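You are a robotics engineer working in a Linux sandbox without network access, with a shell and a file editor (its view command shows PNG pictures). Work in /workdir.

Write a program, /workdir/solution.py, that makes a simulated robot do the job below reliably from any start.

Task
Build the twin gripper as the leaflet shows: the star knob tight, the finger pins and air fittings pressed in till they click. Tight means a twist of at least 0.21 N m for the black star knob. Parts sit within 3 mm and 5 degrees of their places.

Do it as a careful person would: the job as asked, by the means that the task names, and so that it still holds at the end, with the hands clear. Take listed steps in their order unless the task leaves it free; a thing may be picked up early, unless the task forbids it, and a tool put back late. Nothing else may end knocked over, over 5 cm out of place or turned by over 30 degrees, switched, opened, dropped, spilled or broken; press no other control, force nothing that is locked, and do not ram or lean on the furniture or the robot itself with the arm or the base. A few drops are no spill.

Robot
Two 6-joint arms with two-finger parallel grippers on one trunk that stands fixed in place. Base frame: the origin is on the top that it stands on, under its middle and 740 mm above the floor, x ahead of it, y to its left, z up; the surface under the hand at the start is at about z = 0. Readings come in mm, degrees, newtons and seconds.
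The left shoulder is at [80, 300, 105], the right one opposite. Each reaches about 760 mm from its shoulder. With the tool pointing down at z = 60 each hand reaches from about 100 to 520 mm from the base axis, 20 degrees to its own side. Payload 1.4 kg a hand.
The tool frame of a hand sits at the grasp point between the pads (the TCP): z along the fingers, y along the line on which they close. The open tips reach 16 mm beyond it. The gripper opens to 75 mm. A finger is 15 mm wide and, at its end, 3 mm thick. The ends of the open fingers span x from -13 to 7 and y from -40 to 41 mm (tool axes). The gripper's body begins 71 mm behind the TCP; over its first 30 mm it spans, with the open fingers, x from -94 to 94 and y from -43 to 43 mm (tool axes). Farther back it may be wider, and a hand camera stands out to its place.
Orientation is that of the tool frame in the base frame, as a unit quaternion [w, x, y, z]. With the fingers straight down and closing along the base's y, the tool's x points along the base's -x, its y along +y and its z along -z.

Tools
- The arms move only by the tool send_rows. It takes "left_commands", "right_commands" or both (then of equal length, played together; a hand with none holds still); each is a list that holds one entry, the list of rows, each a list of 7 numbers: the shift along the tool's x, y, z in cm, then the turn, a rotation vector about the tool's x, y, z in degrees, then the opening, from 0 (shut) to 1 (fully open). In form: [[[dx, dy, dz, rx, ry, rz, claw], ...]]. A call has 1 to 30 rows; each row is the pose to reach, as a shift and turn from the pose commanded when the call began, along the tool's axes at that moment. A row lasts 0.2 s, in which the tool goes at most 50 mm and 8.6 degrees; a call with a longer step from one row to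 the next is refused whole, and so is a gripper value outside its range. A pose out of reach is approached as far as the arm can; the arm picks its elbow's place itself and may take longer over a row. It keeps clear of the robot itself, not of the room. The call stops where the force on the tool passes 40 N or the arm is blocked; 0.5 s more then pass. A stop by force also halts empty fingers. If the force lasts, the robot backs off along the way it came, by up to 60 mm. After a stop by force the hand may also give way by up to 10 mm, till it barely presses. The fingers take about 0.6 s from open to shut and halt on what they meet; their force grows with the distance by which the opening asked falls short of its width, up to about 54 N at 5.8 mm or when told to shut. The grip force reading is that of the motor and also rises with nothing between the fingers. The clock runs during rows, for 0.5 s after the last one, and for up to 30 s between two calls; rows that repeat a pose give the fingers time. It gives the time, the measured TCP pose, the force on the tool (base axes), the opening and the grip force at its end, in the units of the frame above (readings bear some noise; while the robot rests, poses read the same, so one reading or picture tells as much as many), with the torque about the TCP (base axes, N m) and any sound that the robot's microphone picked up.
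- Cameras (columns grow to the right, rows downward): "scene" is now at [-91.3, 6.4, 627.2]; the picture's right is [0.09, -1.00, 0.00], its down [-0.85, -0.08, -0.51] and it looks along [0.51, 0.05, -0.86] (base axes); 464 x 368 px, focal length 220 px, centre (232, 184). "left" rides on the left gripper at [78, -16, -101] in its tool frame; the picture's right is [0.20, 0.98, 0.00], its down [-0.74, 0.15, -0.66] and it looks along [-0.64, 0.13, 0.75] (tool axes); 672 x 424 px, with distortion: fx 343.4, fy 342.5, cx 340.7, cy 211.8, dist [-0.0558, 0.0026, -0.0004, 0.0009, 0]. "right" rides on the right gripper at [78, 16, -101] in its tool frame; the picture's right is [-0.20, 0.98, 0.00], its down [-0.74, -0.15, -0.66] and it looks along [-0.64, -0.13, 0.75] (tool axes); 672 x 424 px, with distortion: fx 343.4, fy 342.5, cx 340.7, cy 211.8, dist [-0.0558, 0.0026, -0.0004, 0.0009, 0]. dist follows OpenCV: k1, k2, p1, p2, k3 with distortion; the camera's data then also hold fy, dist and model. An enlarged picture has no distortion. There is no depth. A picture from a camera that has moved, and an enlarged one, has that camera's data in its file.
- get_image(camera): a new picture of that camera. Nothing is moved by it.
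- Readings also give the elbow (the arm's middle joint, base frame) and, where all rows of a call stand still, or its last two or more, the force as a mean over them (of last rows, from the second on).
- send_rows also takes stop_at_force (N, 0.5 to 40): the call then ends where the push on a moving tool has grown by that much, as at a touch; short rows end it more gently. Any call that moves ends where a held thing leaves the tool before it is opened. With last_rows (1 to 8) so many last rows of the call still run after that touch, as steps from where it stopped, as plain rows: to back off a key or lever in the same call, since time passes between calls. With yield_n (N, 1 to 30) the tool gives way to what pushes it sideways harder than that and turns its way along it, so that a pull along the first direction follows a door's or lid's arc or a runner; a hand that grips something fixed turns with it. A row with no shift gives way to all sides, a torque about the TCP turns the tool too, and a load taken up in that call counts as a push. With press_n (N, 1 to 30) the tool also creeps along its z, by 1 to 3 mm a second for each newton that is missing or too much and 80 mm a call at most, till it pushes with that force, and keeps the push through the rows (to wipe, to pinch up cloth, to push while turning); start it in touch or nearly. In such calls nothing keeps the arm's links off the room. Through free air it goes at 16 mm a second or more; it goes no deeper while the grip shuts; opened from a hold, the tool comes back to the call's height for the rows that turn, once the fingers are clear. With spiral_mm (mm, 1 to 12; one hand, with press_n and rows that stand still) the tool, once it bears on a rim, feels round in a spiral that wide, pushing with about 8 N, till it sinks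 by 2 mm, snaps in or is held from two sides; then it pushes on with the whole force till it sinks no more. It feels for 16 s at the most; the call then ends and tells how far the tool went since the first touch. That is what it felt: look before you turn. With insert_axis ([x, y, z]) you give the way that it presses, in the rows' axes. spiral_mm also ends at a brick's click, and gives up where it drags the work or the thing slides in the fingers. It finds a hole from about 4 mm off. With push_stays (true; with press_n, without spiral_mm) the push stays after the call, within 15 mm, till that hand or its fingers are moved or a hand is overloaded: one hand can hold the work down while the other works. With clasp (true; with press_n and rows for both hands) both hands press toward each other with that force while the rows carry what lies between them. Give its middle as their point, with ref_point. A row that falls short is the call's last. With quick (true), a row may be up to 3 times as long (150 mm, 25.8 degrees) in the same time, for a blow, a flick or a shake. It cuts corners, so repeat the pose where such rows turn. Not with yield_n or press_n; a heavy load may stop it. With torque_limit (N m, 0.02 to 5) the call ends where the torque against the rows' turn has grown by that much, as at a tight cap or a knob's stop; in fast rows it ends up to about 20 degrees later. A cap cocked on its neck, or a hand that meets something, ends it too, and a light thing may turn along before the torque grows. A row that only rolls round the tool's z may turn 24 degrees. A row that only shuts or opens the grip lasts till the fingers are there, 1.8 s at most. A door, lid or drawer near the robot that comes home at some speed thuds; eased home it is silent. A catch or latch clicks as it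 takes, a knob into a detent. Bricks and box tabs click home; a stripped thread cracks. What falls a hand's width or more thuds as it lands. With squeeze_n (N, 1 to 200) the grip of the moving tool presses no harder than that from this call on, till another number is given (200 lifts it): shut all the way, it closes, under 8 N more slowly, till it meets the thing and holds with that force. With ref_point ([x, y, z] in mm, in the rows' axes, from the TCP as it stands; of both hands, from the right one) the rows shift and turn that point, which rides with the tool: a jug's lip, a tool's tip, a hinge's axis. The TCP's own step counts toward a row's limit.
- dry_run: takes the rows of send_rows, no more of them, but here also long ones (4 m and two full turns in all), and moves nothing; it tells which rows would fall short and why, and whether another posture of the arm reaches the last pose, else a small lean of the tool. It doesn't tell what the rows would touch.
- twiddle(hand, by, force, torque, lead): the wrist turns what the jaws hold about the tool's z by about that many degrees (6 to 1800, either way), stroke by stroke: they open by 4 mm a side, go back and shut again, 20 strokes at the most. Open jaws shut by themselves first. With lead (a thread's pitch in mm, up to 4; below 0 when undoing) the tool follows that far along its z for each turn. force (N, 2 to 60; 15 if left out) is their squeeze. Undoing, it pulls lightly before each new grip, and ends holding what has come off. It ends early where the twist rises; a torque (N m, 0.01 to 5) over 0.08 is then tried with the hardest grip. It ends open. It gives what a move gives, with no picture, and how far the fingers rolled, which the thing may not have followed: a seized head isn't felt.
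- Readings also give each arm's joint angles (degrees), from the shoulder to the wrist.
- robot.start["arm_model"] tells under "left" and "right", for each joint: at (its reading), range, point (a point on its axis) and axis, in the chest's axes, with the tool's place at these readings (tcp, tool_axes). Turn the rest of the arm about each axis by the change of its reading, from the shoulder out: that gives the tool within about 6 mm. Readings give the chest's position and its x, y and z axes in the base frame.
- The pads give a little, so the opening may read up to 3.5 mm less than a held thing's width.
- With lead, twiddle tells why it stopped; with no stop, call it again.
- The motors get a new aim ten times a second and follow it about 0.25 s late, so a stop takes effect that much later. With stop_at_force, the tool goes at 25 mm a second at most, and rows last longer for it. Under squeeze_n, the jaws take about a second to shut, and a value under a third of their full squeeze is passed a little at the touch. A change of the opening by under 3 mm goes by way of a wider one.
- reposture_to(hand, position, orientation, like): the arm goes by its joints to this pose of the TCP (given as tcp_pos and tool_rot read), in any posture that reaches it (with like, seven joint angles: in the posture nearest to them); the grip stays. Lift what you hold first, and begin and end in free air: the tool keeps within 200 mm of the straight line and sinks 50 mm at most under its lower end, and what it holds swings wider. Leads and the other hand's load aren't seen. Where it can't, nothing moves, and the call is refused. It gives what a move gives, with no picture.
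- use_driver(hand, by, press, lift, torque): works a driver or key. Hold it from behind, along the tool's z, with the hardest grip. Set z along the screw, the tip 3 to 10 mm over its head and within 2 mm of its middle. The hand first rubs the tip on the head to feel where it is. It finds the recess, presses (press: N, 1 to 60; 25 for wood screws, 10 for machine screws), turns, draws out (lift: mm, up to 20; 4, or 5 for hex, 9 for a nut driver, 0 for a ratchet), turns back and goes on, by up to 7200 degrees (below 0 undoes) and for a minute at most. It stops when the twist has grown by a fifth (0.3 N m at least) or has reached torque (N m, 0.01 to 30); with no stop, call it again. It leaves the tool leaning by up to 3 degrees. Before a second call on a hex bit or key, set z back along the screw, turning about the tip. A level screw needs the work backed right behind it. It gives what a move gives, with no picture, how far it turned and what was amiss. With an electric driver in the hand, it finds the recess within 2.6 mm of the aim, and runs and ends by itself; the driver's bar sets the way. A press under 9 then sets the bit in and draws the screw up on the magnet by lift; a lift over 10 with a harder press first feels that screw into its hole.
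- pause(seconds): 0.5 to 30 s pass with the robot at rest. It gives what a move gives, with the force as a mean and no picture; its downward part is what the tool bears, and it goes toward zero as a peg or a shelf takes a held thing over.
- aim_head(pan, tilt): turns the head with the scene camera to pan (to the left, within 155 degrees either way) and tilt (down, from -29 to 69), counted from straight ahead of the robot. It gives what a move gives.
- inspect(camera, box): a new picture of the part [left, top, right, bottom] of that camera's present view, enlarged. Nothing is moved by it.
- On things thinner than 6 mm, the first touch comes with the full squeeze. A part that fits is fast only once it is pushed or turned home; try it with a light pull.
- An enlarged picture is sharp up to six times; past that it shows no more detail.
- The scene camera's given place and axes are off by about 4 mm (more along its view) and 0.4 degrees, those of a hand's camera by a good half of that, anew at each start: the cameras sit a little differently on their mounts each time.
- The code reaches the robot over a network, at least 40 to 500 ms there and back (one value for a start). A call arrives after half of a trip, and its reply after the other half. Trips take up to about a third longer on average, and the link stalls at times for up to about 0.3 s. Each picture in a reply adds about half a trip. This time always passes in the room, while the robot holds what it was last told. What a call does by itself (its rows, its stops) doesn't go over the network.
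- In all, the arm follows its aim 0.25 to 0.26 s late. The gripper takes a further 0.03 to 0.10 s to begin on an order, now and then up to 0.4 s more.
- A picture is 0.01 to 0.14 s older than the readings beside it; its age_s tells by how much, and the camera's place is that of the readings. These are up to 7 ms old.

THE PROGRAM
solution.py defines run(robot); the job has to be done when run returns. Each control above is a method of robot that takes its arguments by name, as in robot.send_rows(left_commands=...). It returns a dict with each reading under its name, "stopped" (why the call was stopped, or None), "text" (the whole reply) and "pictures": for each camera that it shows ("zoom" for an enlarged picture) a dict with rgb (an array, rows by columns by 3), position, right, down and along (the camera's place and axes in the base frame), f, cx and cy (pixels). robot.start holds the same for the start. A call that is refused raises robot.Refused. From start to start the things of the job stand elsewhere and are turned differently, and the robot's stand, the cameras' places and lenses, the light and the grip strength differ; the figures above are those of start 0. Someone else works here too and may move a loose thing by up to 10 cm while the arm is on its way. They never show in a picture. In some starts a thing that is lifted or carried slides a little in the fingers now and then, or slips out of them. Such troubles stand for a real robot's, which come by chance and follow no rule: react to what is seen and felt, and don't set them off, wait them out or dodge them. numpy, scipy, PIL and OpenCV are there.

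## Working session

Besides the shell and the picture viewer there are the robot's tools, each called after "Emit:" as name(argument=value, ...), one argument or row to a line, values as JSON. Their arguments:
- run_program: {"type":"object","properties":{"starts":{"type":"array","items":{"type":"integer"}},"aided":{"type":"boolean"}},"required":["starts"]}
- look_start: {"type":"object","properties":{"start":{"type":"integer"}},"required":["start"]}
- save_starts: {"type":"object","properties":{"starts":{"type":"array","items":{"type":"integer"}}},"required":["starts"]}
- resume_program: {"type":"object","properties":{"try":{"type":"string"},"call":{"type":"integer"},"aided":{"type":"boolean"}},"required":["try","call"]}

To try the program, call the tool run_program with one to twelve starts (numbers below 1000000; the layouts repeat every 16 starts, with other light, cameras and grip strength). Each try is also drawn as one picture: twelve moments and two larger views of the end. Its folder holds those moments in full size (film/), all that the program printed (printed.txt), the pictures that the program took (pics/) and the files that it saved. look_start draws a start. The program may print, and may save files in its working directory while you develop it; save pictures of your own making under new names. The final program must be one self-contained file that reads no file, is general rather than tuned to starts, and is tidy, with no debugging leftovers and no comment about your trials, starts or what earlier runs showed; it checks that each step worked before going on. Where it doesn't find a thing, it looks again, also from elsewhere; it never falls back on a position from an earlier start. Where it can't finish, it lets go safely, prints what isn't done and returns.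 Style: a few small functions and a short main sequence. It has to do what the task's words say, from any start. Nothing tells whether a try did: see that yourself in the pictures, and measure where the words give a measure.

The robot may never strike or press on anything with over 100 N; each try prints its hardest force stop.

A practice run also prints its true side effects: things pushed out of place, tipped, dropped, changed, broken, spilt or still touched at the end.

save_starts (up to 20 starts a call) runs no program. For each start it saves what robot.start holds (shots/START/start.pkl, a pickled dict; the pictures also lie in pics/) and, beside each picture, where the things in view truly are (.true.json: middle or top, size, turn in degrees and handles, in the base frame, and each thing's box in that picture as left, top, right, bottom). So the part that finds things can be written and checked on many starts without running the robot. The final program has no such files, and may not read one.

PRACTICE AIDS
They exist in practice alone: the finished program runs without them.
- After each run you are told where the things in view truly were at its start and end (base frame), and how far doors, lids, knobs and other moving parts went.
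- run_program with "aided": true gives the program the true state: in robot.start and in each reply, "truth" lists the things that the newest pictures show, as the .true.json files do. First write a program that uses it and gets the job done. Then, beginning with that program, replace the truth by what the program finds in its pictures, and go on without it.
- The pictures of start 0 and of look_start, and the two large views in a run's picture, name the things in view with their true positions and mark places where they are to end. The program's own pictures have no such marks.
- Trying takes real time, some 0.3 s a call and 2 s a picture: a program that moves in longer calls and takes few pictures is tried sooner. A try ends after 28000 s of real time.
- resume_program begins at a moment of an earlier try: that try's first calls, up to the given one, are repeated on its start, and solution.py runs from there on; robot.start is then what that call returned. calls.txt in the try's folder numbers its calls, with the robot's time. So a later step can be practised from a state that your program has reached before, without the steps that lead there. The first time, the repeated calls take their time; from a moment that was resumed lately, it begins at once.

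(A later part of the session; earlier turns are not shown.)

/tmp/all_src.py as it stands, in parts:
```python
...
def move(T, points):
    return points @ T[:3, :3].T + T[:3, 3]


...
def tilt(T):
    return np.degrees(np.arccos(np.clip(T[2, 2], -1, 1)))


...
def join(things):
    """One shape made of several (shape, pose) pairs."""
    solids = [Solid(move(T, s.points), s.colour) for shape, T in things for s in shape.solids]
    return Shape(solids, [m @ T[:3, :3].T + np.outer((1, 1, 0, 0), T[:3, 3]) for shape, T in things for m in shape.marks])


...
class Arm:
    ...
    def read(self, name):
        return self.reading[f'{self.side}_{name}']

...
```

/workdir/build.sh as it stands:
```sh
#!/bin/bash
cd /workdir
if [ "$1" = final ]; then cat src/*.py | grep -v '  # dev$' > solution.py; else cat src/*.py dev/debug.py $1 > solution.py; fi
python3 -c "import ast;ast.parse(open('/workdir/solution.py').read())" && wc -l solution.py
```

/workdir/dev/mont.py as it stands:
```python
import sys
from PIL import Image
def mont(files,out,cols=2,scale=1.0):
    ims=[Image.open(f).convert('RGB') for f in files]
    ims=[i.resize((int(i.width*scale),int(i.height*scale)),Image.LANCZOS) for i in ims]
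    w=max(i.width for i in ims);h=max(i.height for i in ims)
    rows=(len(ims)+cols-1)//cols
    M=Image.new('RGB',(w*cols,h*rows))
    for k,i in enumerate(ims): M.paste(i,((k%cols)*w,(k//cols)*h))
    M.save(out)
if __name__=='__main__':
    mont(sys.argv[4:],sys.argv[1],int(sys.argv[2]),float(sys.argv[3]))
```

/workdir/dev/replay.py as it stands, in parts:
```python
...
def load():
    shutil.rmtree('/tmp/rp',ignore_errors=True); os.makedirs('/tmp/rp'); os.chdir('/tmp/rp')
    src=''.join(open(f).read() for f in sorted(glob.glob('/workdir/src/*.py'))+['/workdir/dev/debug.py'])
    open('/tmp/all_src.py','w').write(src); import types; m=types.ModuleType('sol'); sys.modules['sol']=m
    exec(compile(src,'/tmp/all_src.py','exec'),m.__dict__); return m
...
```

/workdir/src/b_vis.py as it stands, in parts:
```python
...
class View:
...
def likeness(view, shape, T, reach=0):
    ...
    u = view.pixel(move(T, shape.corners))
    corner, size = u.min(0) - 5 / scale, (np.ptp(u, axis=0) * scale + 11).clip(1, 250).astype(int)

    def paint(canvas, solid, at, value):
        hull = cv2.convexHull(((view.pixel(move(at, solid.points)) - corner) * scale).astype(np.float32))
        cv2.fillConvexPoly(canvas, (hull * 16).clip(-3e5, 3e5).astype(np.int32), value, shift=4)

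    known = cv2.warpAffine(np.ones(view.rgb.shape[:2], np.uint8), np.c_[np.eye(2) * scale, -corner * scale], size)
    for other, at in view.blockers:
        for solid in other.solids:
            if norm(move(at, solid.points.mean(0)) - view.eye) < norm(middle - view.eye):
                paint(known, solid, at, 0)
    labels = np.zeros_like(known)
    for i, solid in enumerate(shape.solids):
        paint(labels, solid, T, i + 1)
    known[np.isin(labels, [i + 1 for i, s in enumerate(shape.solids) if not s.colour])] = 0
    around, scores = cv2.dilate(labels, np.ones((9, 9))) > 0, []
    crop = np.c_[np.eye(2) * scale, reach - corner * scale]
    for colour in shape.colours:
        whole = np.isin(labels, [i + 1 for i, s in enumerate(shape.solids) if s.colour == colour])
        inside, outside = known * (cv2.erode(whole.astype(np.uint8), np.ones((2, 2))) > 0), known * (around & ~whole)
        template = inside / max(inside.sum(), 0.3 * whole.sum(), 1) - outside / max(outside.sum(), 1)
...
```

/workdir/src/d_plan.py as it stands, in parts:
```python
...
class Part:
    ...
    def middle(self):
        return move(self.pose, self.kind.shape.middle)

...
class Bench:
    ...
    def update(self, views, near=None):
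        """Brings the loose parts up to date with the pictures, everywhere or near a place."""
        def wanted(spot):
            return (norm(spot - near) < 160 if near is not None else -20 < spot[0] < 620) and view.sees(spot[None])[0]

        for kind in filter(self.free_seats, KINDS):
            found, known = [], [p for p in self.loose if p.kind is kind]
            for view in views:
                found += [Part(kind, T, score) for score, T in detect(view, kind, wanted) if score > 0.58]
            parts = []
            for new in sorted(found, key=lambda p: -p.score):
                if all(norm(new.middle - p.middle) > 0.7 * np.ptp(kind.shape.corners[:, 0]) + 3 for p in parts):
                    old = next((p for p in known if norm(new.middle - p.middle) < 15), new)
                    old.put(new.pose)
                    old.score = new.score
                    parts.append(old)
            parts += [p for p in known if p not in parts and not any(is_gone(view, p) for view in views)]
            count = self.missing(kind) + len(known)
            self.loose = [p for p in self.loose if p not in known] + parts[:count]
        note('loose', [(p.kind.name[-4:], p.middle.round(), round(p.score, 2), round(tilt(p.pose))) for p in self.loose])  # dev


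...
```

View /tmp/a.png

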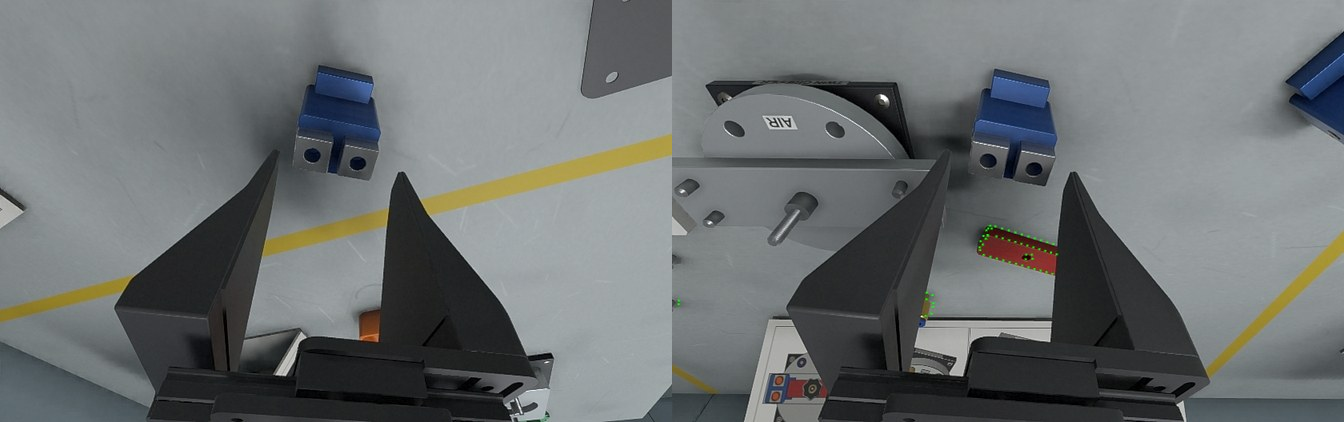

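```bash
cd /workdir; python3 - <<'E'
s=open('src/b_vis.py').read()
s=s.replace("""    for other, at in view.blockers:
        for solid in other.solids:
            if norm(move(at, solid.points.mean(0)) - view.eye) < norm(middle - view.eye):
                paint(known, solid, at, 0)
""","""    for other, at in view.blockers:
        for solid in other.solids:
            p = move(inv(view.camera) @ at, solid.points)
            if p[:, 2].min() > 5 and norm(p.mean(0)) < norm(middle - view.eye):
                paint(known, solid, at, 0)
""")
open('src/b_vis.py','w').write(s)
s=open('src/d_plan.py').read()
s=s.replace("""[(p.kind.name[-4:], p.middle.round(), round(p.score, 2), round(tilt(p.pose))) for p in self.loose])""","""'; '.join('%s %.0f,%.0f,%.0f s%.2f t%.0f' % (p.kind.name[-4:], *p.middle, p.score, tilt(p.pose)) for p in self.loose))""")
open('src/d_plan.py','w').write(s)
E
python3 dev/replay.py 013_start5; grep -v shot /tmp/rp/notes.txt | tail -4; ./build.sh
```

```text
tape ends/diverges at 51 send_rows dry_run
  48 travel left [227.58 359.56  75.  ] 1 0.00
  50 loose unit 228,356,26 s0.96 t0; unit 245,183,26 s0.95 t0;  bar 364,195,4 s0.97 t0; knob 61,141,10 s0.82 t0;  pin 449,-157,19 s0.95 t0;  pin 148,-120,19 s0.93 t0;  pin 168,65,19 s0.93 t0;  pin 380,-108,18 s0.91 t0; ting 420,14,15 s0.77 t0; ting 435,100,15 s0.76 t0
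  50 change [ 0.43 -0.01  0.48 -2.32 -2.21 -0.5 ]
  50 settle [  2.47   0.97 -10.8 ] [-0.46 -0.26 -0.35]
1159 solution.py
```

Emit:
run_program(
  starts=[5],
)

```text
start 5: the program ran to its end; ended at 915 s after 373 calls; force stops 0; side effects: none; picture: runs/014_start5/film.png
truly, at the start (base frame, mm): blue gripper unit middle [246.0, 184.0, 25.0], turned 168.0 degrees; blue gripper unit middle [226.0, 355.0, 25.0], turned -122.0 degrees; red clamp bar middle [364.0, 195.0, 6.0], turned 67.0 degrees; orange finger pin middle [448.0, -158.0, 19.0], turned -40.0 degrees; orange finger pin middle [379.0, -108.0, 19.0], turned 80.0 degrees; black star knob middle [61.0, 142.0, 10.0], turned -153.0 degrees; brass air fitting middle [433.0, 99.0, 15.0], turned -39.0 degrees; green lens middle [320.0, -425.0, 19.0], turned -90.0 degrees; yellow lamp unit middle [235.0, -340.0, 19.0], turned -90.0 degrees; leaflet middle [568.0, 140.0, 133.0], turned -90.0 degrees; red lamp unit middle [325.0, -510.0, 19.0], turned -90.0 degrees; black terminal base middle [230.0, -510.0, 15.0], turned -90.0 degrees; leaflet middle [549.0, -630.0, 133.0], turned -90.0 degrees; scrap tray middle [235.0, 630.0, 14.0], turned -90.0 degrees
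truly, at the end (base frame, mm): blue gripper unit middle [280.0, 120.0, 67.0], turned -90.0 degrees; blue gripper unit middle [280.0, 20.0, 67.0], turned 90.0 degrees; red clamp bar middle [280.0, 70.0, 60.0], turned 89.0 degrees; orange finger pin middle [269.0, 125.0, 102.0], turned -12.0 degrees; black star knob middle [280.0, 70.0, 77.0], turned -35.0 degrees; brass air fitting middle [243.0, 95.0, 37.0], turned -80.0 degrees; brass air fitting middle [243.0, 45.0, 37.0], turned -46.0 degrees; white top cap middle [225.0, -425.0, 9.0], turned -90.0 degrees; green lens middle [320.0, -425.0, 19.0], turned -90.0 degrees; black terminal base middle [230.0, -510.0, 15.0], turned -90.0 degrees; yellow lamp unit middle [235.0, -340.0, 19.0], turned -90.0 degrees; red lamp unit middle [325.0, -510.0, 19.0], turned -90.0 degrees; leaflet middle [549.0, -630.0, 133.0], turned -90.0 degrees; leaflet middle [449.0, 790.0, 133.0], turned -90.0 degrees; leaflet middle [568.0, 140.0, 133.0], turned -90.0 degrees
```

```bash
cd /workdir; cp -r src /tmp/src_v1; git init -q 2>/dev/null; printf 'runs\nshots\npics\nstart0\n*.pkl\n' > .gitignore; git add -A >/dev/null; git -c user.name=a -c user.email=a@b commit -qm v1; grep -v -e shot -e loose -e settle -e travel -e ' dry ' runs/014_start5/notes.txt | tail -n +24 | cut -c1-420
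```

```text
  44 errors [-0.95 -0.03  0.6   1.7  -0.91  0.3  -0.9  -0.11 -0.01  5.17 -2.97  2.14] 0.72
  46 PLAN gripper unit 0 left (0, 180) 2.72 [224.6  354.48  26.05]
  50 change [ 0.21  0.08 -0.22 -2.07 -0.9   0.07]
  53 sight gripper unit 0.85 0.99 [ 0.18 -0.42  0.25 -0.01 -0.58  0.35]
  56 gripped 39.40 59.10 [-179.96   -0.21    0.57    0.42   -0.54   44.73]
  60 load 0.89 [-0.12 -0.41 -0.09  0.9   0.38  0.38]
  61 seat 0.93 [ 1.19  0.61 -0.4  -0.58  0.76 -0.3 ]
  64 load 0.86 [ 0.11  0.26  0.05  0.12 -0.08 -0.07]
  65 seat 0.93 [ 1.15  0.69 -0.15  0.34 -0.03  0.06]
  76   > send_rows {'press_n': 10, 'spiral_mm': 3} ['the left tool went since the first touch: [-0.4, -0.1, -0.3]'] F [-0.2, -2.3, 9.2] w 39.40 t 185.60
  76 pressed [-0.59  0.77 -0.05 -1.03 -0.26  1.32]
  79 sight gripper unit 0.86 0.99 [-0.84 -1.1   0.06  0.55  0.87  1.23]
  79 placed True [-0.84 -1.1   0.06  0.55  0.87  1.23]
  80 PLAN gripper unit 1 left (0, 90) 1.18 [244.79 183.22  25.84]
  83 change [ 0.36  0.29 -0.26  1.45  0.32 -0.7 ]
  86 sight gripper unit 0.81 0.94 [-0.43 -0.16 -0.17  0.38  0.39 -0.64]
  93 gripped 29.50 59.00 [-127.16  127.18    0.09    0.22    0.1    33.75]
  96 load 0.77 [-0.   -0.32  0.18 -1.34 -0.35 -0.22]
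  97 seat 0.76 [-0.7   0.58  0.36  0.27  0.79  0.39]
 102 load 0.77 [-0.02  0.    0.06  0.02 -0.    0.01]
 103 seat 0.79 [-0.58  0.23 -0.02  0.63 -0.38  0.41]
 106   > send_rows {'press_n': 10, 'spiral_mm': 3} ['the left tool went since the first touch: [0.0, -0.4, 0.2]'] F [0.7, 2.5, 8.9] w 29.50 t 242.80
 106 pressed [ 0.17  0.49 -0.34  2.09 -0.18  0.66]
 109 sight gripper unit 0.79 0.96 [ 0.03 -0.85 -0.24  1.51 -1.05  0.79]
 109 placed True [ 0.03 -0.85 -0.24  1.51 -1.05  0.79]
 109 PLAN clamp bar 0 left (10, 0) 1.57 [364.32 195.12   4.37]
 113 change [-0.17  0.84  0.24 -0.49 -1.14 -0.13]
 116 sight clamp bar 0.87 0.99 [-2.64  0.36 -0.28 -1.79 -0.63 -0.36]
 127 gripped 23.40 58.90 [-179.     -0.13   15.92    1.14   -1.39   19.07]
 130 load 0.87 [-0.9  -0.5  -0.52 -1.61  1.62 -0.43]
 131 seat 0.78 [-0.12  0.05 -0.14 -1.12  0.76 -0.17]
 133 load 0.80 [-0.53  0.19  0.52 -0.07 -0.15  0.26]
 134 seat 0.82 [ 0.21 -0.04 -0.08 -0.63  1.27  0.74]
 137   > send_rows {'press_n': 8, 'spiral_mm': 3} ['the left tool went since the first touch: [-0.6, 0.0, -0.8]'] F [0.5, -0.8, 8.5] w 23.40 t 305.30
 137 pressed [-2.53  2.    0.36 -3.06 -0.98 -2.41]
 140 sight clamp bar 0.95 0.94 [ 0.48  0.15  0.23 -0.21  0.64 -0.72]
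 140 placed True [ 0.48  0.15  0.23 -0.21  0.64 -0.72]
 141 PLAN star knob 0 left (0, 0) 2.18 [ 60.91 140.83  10.1 ]
 144 change [-0. -0.  0.  0. -0.  0.]
 147 sight star knob 0.62 0.57 [ 0.27  0.39  2.17 -1.83  1.11  1.62]
 153 gripped 28.60 59.40 [155.73  90.25   0.15  -0.31  -0.15  21.07]
 156 load 0.63 [ 0.04 -0.14  0.41 -0.48 -0.06 -0.35]
 157 seat 0.60 [ 0.43  0.14  0.22 -0.14  0.18  0.36]
 164 load 0.64 [-0.13 -0.2  -0.15 -0.05  0.01  0.07]
 165 seat 0.57 [ 0.31 -0.55  0.9  -1.02  1.24  0.14]
 174   > send_rows {'press_n': 5, 'spiral_mm': 3} ['the left tool went since the first touch: [0.0, 0.1, -0.2]'] F [-0.5, -0.9, 6.9] w 28.60 t 370.70
 174 pressed [-0.84  0.56 -0.38 -0.36 -1.14  6.48]
 175   > twiddle {'hand': 'left', 'by': 1800, 'force': 30, 'torque': 0.3, 'lead': 1} ['stopped: the force on the tool changed by as much as was asked; the commanded pose is now the measured one', 'fingers rolled: 280.0', 'strokes: 3'] F [0.5, -1.2, 2.2] w 74.80 t 408.50
 175 twiddled [ 0.51 -0.55 81.94  1.42 -2.83  5.25]
 176   > twiddle {'hand': 'left', 'by': 1800, 'force': 30, 'torque': 0.3, 'lead': 1} ['fingers rolled: 540.0', 'strokes: 4'] F [0.4, -0.3, -0.8] w 74.80 t 474.70
 176 twiddled [  1.77   0.68 -95.29   2.5    4.06   0.89]
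 177   > twiddle {'hand': 'left', 'by': 1800, 'force': 30, 'torque': 0.3, 'lead': 1} ['fingers rolled: 540.0', 'strokes: 4'] F [-0.4, 0.2, -0.5] w 74.80 t 556.50
 177 twiddled [  1.76   0.31 -92.13   3.86   5.5   -1.86]
 180 sight star knob 0.70 0.77 [ -0.59   0.24 -16.29   1.47  -0.27   3.33]
 180 placed True [ -0.59   0.24 -16.29   1.47  -0.27   3.33]
 181 PLAN finger pin 2 right (10, 0) 0.79 [ 449.09 -157.54   18.57]
 186 change [ 0.09  0.18 -0.02  4.   -3.73 -1.43]
 190 sight finger pin 0.86 0.93 [-0.05 -0.28 -0.53 -0.97 -1.52  1.22]
 195 gripped 11.50 59.10 [  44.11 -164.32   -3.82    3.82    0.23   30.23]
 198 load 0.81 [-0.16  0.33  0.34  0.09 -0.18 -0.36]
 199 seat 0.66 [ 0.11  0.63  0.03  0.22 -1.64  1.11]
 201 load 0.74 [ 0.07 -0.04  0.08  0.07  0.   -0.11]
 202 seat 0.68 [ 0.11  0.77  0.    0.15 -1.25  0.88]
 206   > send_rows {'press_n': 25, 'spiral_mm': 3} ['the right tool went since the first touch: [-0.9, -1.3, -5.7]', 'heard: snap', 'stopped in row 2 (right hand): it sank and bears again, or is held from two sides; the commanded pose is now the measured one'] F [0.5, -0.5, 0.8] w 11.50 t 611.90
 206 pressed [ 1.35 -2.11  0.12 -1.38 -1.25  0.91]
 209 sight finger pin 0.95 0.97 [ 0.62 -1.68 -0.35 -0.02 -0.78  0.77]
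 209 placed True [ 0.61 -1.69  0.   -0.02 -0.78  0.77]
 210 PLAN finger pin 3 right (20, 0) 1.67 [ 377.32 -113.24   19.44]
 213 change [ 0.09  0.24 -0.03 -1.5  -0.27  1.32]
 216 sight finger pin 0.86 0.90 [-0.11 -0.16  0.24 -1.49 -0.97  1.01]
 222 gripped 11.50 58.70 [  41.67 -155.11   -7.51    7.37   -0.42   30.22]
 225 load 0.77 [-0.26 -0.    0.19  0.87  0.37 -0.71]
 226 seat 0.79 [ 0.01  0.68  0.46  2.19 -1.71  1.57]
 228 load 0.80 [ 0.1   0.03  0.04 -0.03 -0.02  0.04]
 229 seat 0.73 [ 0.07  0.75  0.38  2.65 -2.65  1.46]
 238   > send_rows {'press_n': 25, 'spiral_mm': 3} ['the right tool went since the first touch: [-1.0, -1.5, -5.4]', 'heard: snap', 'stopped in row 2 (right hand): it sank and bears again, or is held from two sides; the commanded pose is now the measured one'] F [0.0, 1.0, -1.1] w 11.50 t 662.50
 238 pressed [ 1.6  -2.16  0.18 -2.45  0.1   0.28]
 241 sight finger pin 0.93 0.96 [ 1.31 -1.88 -0.18 -1.56  1.4   0.21]
 241 placed True [ 1.3  -1.88  0.   -1.56  1.4   0.21]
 242 PLAN finger pin 0 right (-10, 0) 2.34 [ 147.91 -119.61   18.83]
 245 change [-0.2   0.3  -0.04  3.4   2.82  0.03]
 248 sight finger pin 0.85 0.94 [-0.11  0.44 -0.67 -0.95 -0.7   2.42]
 254 gripped 11.50 59.10 [-85.44 148.3   -7.38  -3.43  -0.42  31.11]
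 257 load 0.87 [-0.29  0.12  0.5   0.03  0.45  0.06]
 258 seat 0.68 [-0.47  0.2  -0.09 -0.01 -1.19  0.79]
 261 load 0.86 [-0.06  0.02  0.52  0.02 -0.   -0.04]
 262 seat 0.67 [-0.08  0.35 -0.08  0.24 -0.59  0.24]
 273   > send_rows {'press_n': 25, 'spiral_mm': 3} ['the right tool went since the first touch: [-1.4, -1.6, -5.4]', 'heard: snap', 'stopped in row 2 (right hand): it sank and bears again, or is held from two sides; the commanded pose is now the measured one'] F [0.3, 0.6, -0.7] w 11.50 t 717.20
 273 pressed [-2.18  0.27  0.2  -2.61  0.97  1.89]
 276 sight finger pin 0.96 0.96 [-2.28  0.02  0.17 -1.34 -1.68  1.81]
 276 placed True [-2.28  0.01  0.   -1.34 -1.68  1.81]
 277 PLAN finger pin 1 left (10, 0) 2.51 [167.66  65.19  18.84]
 282 change [ 0.2  -0.18 -0.04 -1.42 -2.07  0.34]
 285 sight finger pin 0.91 0.97 [-0.36  0.03 -0.   -1.19  0.68  1.33]
 289 gripped 11.70 59.50 [-104.69 -136.18    9.09    2.82    0.42   30.79]
 292 load 0.78 [ 0.38 -0.2   0.01 -0.71 -0.58 -0.14]
 293 seat 0.56 [-0.5   0.8  -0.15 -0.72 -1.56 -0.33]
 298 load 0.78 [-0.21 -0.13  0.11  0.11 -0.05 -0.18]
 299 seat 0.64 [-0.41  0.2  -0.37 -1.41 -0.45  1.43]
 305   > send_rows {'press_n': 25, 'spiral_mm': 3} ['the left tool went since the first touch: [-0.5, 0.5, -5.1]', 'heard: snap', 'stopped in row 2 (left hand): it sank and bears again, or is held from two sides; the commanded pose is now the measured one'] F [0.7, 1.0, -1.8] w 11.70 t 781.40
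 305 pressed [-0.24  0.36 -0.3  -0.13  1.01  0.21]
 308 sight finger pin 0.91 0.78 [ 0.35  0.26 -0.19  0.51  0.21  0.45]
 308 placed True [0.35 0.26 0.   0.51 0.21 0.45]
 308 PLAN air fitting 0 right (-10, 0) 3.51 [419.62  10.59  13.8 ]
 312 change [ 0.   -0.12  0.    1.51 -2.53 -0.64]
 316 sight air fitting 0.95 0.80 [-0.25 -0.16 -2.44 -0.6  -0.01  1.33]
 321 gripped 12.40 58.90 [104.69 136.26   9.13  -2.91  -0.4   28.73]
 326 load 0.93 [-0.03 -0.11 -0.04 -1.64  0.34 -1.36]
 327 seat 0.60 [ 0.18  0.05 -0.36 -0.82  2.14 -0.23]
 333 load 0.95 [-0.13 -0.03  0.14  0.04  0.03 -0.07]
 334 seat 0.59 [ 0.03 -0.36 -0.28 -0.5  -0.01  0.12]
 338   > send_rows {'press_n': 25, 'spiral_mm': 3} ['the right tool went since the first touch: [-1.3, -0.6, -9.2]', 'heard: snap', 'stopped in row 2 (right hand): it sank and bears again, or is held from two sides; the commanded pose is now the measured one'] F [-0.1, 0.9, -0.6] w 12.40 t 843.50
 338 pressed [ 0.48  0.18 -0.    1.68  0.35  0.35]
 341 sight air fitting 0.92 0.20 [-0.79 -0.07  0.03  0.04  1.11  0.19]
 341 placed False [-0.  0. -0.  0.  0.  0.]
 341 PLAN air fitting 1 left (-10, 0) 3.49 [433.18  99.22  14.24]
 347 change [-0.13  0.06 -0.02 -0.98 -0.85 -0.65]
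 350 sight air fitting 0.95 0.81 [-0.25 -0.01  0.56  0.55  0.94  1.28]
 354 gripped 12.40 59.30 [150.94  87.28  13.17  -2.4   -0.28  27.98]
 357 load 0.93 [ 0.1  -0.37 -0.05 -0.27  0.25 -0.43]
 358 seat 0.56 [-0.08 -0.02  0.26 -0.42  0.09 -0.05]
 362 load 0.94 [-0.03  0.02  0.04  0.01  0.   -0.02]
 363 seat 0.60 [-0.01 -0.06 -0.08 -0.5   0.77  1.57]
 367   > send_rows {'press_n': 25, 'spiral_mm': 3} ['the left tool went since the first touch: [-0.2, -0.2, -8.1]', 'heard: snap', 'stopped in row 2 (left hand): it sank and bears again, or is held from two sides; the commanded pose is now the measured one'] F [2.1, 0.8, -1.1] w 12.40 t 900.10
 367 pressed [-0.03 -0.74 -0.26  1.65 -1.44 -1.12]
 370 sight air fitting 0.94 0.24 [-0.42  0.15 -0.46 -0.05 -0.37 -1.2 ]
 370 placed False [ 0. -0.  0.  0.  0.  0.]
 373 END 915.10 804.87bash: git: command not found
bash: git: command not found
```

View /workdir/runs/014_start5/film.png

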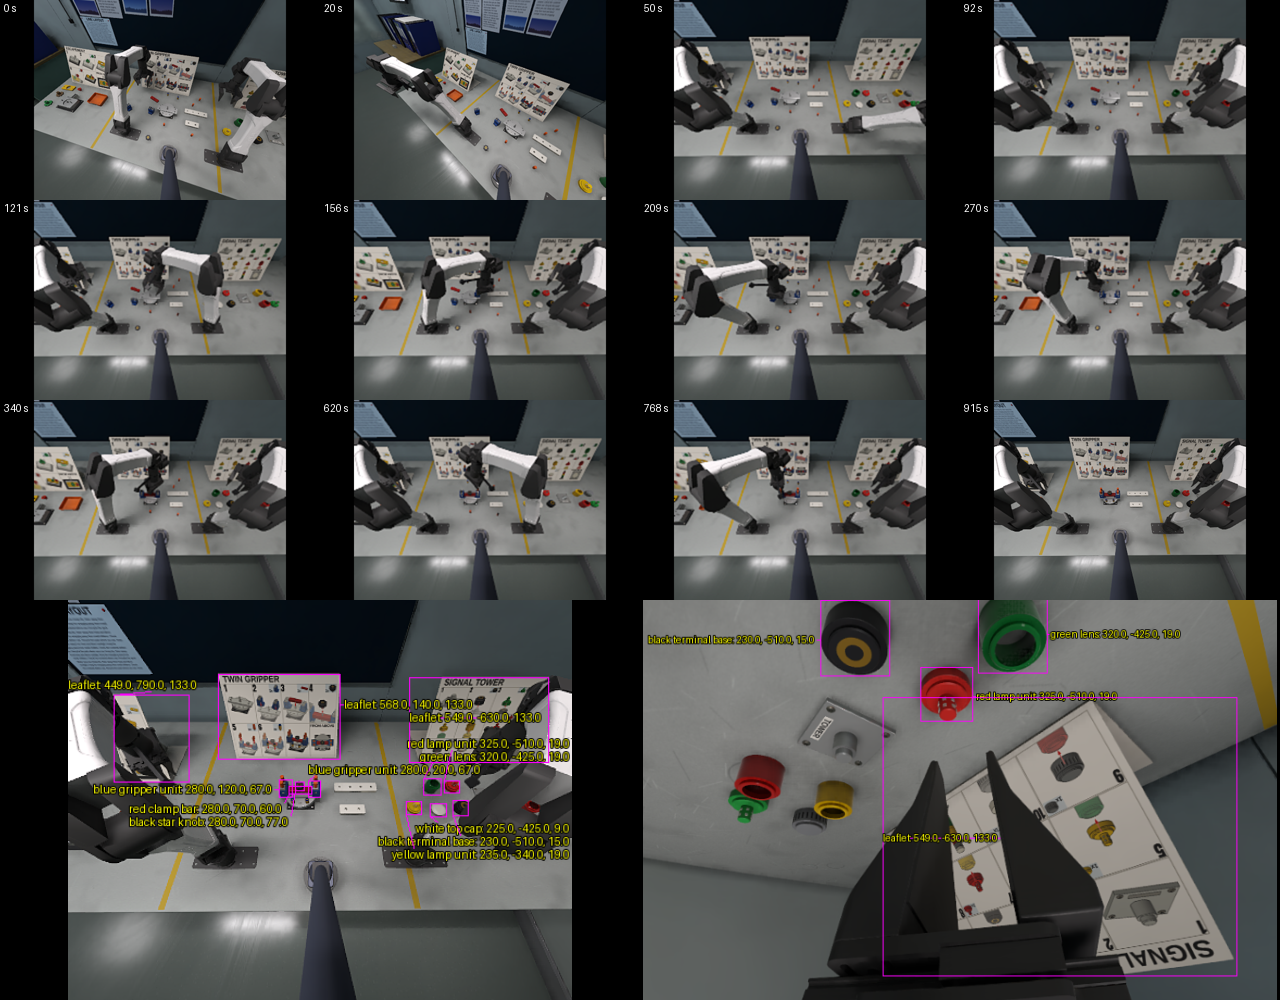

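```bash
cd /workdir; mkdir -p bak; cp -r src bak/v1; cat > dev/tape.py <<'E'
import pickle,sys
t=pickle.load(open(f'/workdir/runs/{sys.argv[1]}/tape.pkl','rb'))
for i in map(int,sys.argv[2:]):
    n,kw,r=t[i]; side=kw.get('hand') or ('left' if 'left_commands' in kw else 'right'); o='right' if side=='left' else 'left'
    print('---',i,n,{k:v for k,v in kw.items() if 'commands' not in k}, {k:v for k,v in r.items() if k not in('text','pictures') and not k.startswith(('left','right','chest','head'))})
    print('\n'.join(l for l in r['text'].split('\n') if not l.startswith((o,'chest','head'))))
E
python3 dev/tape.py 014_start5 174 175 176 177 206; sed -n 170,182p runs/014_start5/calls.txt | cut -c1-200; ls runs/014_start5/film; grep -n "shot" runs/014_start5/notes.txt | awk '{printf "%s:%s_%s ", $2,$4,$5}'
```

```text
--- 174 send_rows {'press_n': 5, 'insert_axis': [-0.01884901417814861, -0.0036779549411673908, 0.9998155766499951], 'spiral_mm': 3} {'stopped': None, 'time_s': 370.7, 'the left tool went since the first touch': [0.0, 0.1, -0.2]}
time_s: 370.7
left_tcp_pos: [278.9, 72.2, 94.2]
left_tool_rot: [-0.013, 0.426, 0.905, -0.013]
left_wrist_force: [-0.5, -0.9, 6.9]
left_mean force: [0.36, 0.27, 5.68]
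left_torque: [0.15, 0.1, 0.03]
left_grip_width: 28.6
left_finger_force: 59.1
left_joint angles: [45.8, 20.4, 0.0, 87.6, 72.8, 88.1, -4.6]
left_elbow: [138.1, 220.1, 352.0]
left joints allow a turn about the tool's z of: [120.0, -120.0]
the left tool went since the first touch: [0.0, 0.1, -0.2]
--- 175 twiddle {'hand': 'left', 'by': 1800, 'force': 30, 'torque': 0.3, 'lead': 1} {'stopped': 'the force on the tool changed by as much as was asked; the commanded pose is now the measured one', 'time_s': 408.5, 'fingers rolled': 280.0, 'strokes': 3}
time_s: 408.5
left_tcp_pos: [279.5, 71.3, 93.9]
left_tool_rot: [-0.027, -0.275, 0.961, 0.004]
left_wrist_force: [0.5, -1.2, 2.2]
left_torque: [0.1, 0.02, -0.02]
left_grip_width: 74.8
left_finger_force: 0.1
left_joint angles: [37.6, 14.8, 0.0, 95.4, 72.0, 87.9, 69.5]
left_elbow: [128.9, 247.1, 360.1]
stopped: the force on the tool changed by as much as was asked; the commanded pose is now the measured one
fingers rolled: 280.0
strokes: 3
--- 176 twiddle {'hand': 'left', 'by': 1800, 'force': 30, 'torque': 0.3, 'lead': 1} {'stopped': None, 'time_s': 474.7, 'fingers rolled': 540.0, 'strokes': 4}
time_s: 474.7
left_tcp_pos: [276.3, 74.3, 86.7]
left_tool_rot: [-0.021, 0.954, 0.298, -0.023]
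left_wrist_force: [0.4, -0.3, -0.8]
left_mean force: [0.36, 0.11, -0.09]
left_torque: [0.0, 0.03, 0.02]
left_grip_width: 74.8
left_finger_force: 0.1
left_joint angles: [53.4, 11.4, 0.0, 100.5, 71.2, 88.3, -92.0]
left_elbow: [102.9, 242.0, 364.0]
fingers rolled: 540.0
strokes: 4
--- 177 twiddle {'hand': 'left', 'by': 1800, 'force': 30, 'torque': 0.3, 'lead': 1} {'stopped': None, 'time_s': 556.5, 'fingers rolled': 540.0, 'strokes': 4}
time_s: 556.5
left_tcp_pos: [275.3, 76.1, 84.0]
left_tool_rot: [-0.022, 0.945, 0.324, -0.02]
left_wrist_force: [-0.4, 0.2, -0.5]
left_mean force: [0.04, -0.04, 0.06]
left_torque: [-0.02, 0.0, -0.01]
left_grip_width: 74.8
left_finger_force: 0.1
left_joint angles: [53.4, 11.5, 0.0, 101.0, 70.5, 88.5, -88.7]
left_elbow: [102.9, 242.0, 364.0]
fingers rolled: 540.0
strokes: 4
--- 206 send_rows {'press_n': 25, 'insert_axis': [0.17722195165884283, -0.0036278460864519603, 0.9841642233809368], 'spiral_mm': 3} {'stopped': 'stopped in row 2 (right hand): it sank and bears again, or is held from two sides; the commanded pose is now the measured one', 'time_s': 611.9, 'the right tool went since the first touch': [-0.9, -1.3, -5.7], 'heard': 'snap', 'stopped in row 2 (right hand)': 'it sank and bears again, or is held from two sides; the commanded pose is now the measured one'}
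time_s: 611.9
right_tcp_pos: [287.2, 20.8, 119.5]
right_tool_rot: [0.119, -0.429, 0.893, 0.059]
right_wrist_force: [0.5, -0.5, 0.8]
right_mean force: [-0.04, 0.34, 8.44]
right_torque: [-0.02, 0.0, 0.01]
right_grip_width: 11.5
right_finger_force: 59.2
right_joint angles: [54.6, 22.3, 0.0, 78.4, 64.0, 90.7, 3.2]
right_elbow: [130.0, -202.0, 349.0]
right joints allow a turn about the tool's z of: [120.0, -120.0]
the right tool went since the first touch: [-0.9, -1.3, -5.7]
heard: snap
stopped in row 2 (right hand): it sank and bears again, or is held from two sides; the commanded pose is now the measured one
170 349.7 s send_rows
171 350.8 s send_rows
172 351.8 s send_rows
173 352.9 s send_rows
174 370.7 s send_rows
175 408.5 s twiddle
176 474.7 s twiddle
177 556.5 s twiddle
178 557.8 s send_rows
179 559.2 s send_rows
180 559.5 s inspect
181 565.6 s dry_run
182 570.3 s send_rows
00_0s.png
01_20s.png
02_50s.png
03_92s.png
04_121s.png
05_156s.png
06_209s.png
07_270s.png
08_340s.png
09_620s.png
10_768s.png
11_915s.png
24:1_cal 26:2_cal 28:3_cal 30:4_cal 32:5_cal 36:6_cal 38:7_cal 40:8_cal 42:9_cal 44:10_cal 50:11_hover 53:12_sight 60:13_load 61:14_seat 64:15_load 65:16_seat 79:17_sight 83:18_hover 86:19_sight 96:20_load 97:21_seat 102:22_load 103:23_seat 109:24_sight 113:25_hover 116:26_sight 130:27_load 131:28_seat 133:29_load 134:30_seat 140:31_sight 144:32_hover 147:33_sight 156:34_load 157:35_seat 164:36_load 165:37_seat 180:38_sight 186:39_hover 190:40_sight 198:41_load 199:42_seat 201:43_load 202:44_seat 209:45_sight 213:46_hover 216:47_sight 225:48_load 226:49_seat 228:50_load 229:51_seat 241:52_sight 245:53_hover 248:54_sight 257:55_load 258:56_seat 261:57_load 262:58_seat 276:59_sight 282:60_hover 285:61_sight 292:62_load 293:63_seat 298:64_load 299:65_seat 308:66_sight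 312:67_hover 316:68_sight 326:69_load 327:70_seat 333:71_load 334:72_seat 341:73_sight 347:74_hover 350:75_sight 357:76_load 358:77_seat 362:78_load 363:79_seat 370:80_sight 
```

```bash
cd /workdir; R=runs/014_start5; python3 dev/mont.py /tmp/a.png 3 .75 $R/v0{21,22,28,31,32,33,36,37,38,44,45,73}_*.jpg
```

```text
(no output)
```

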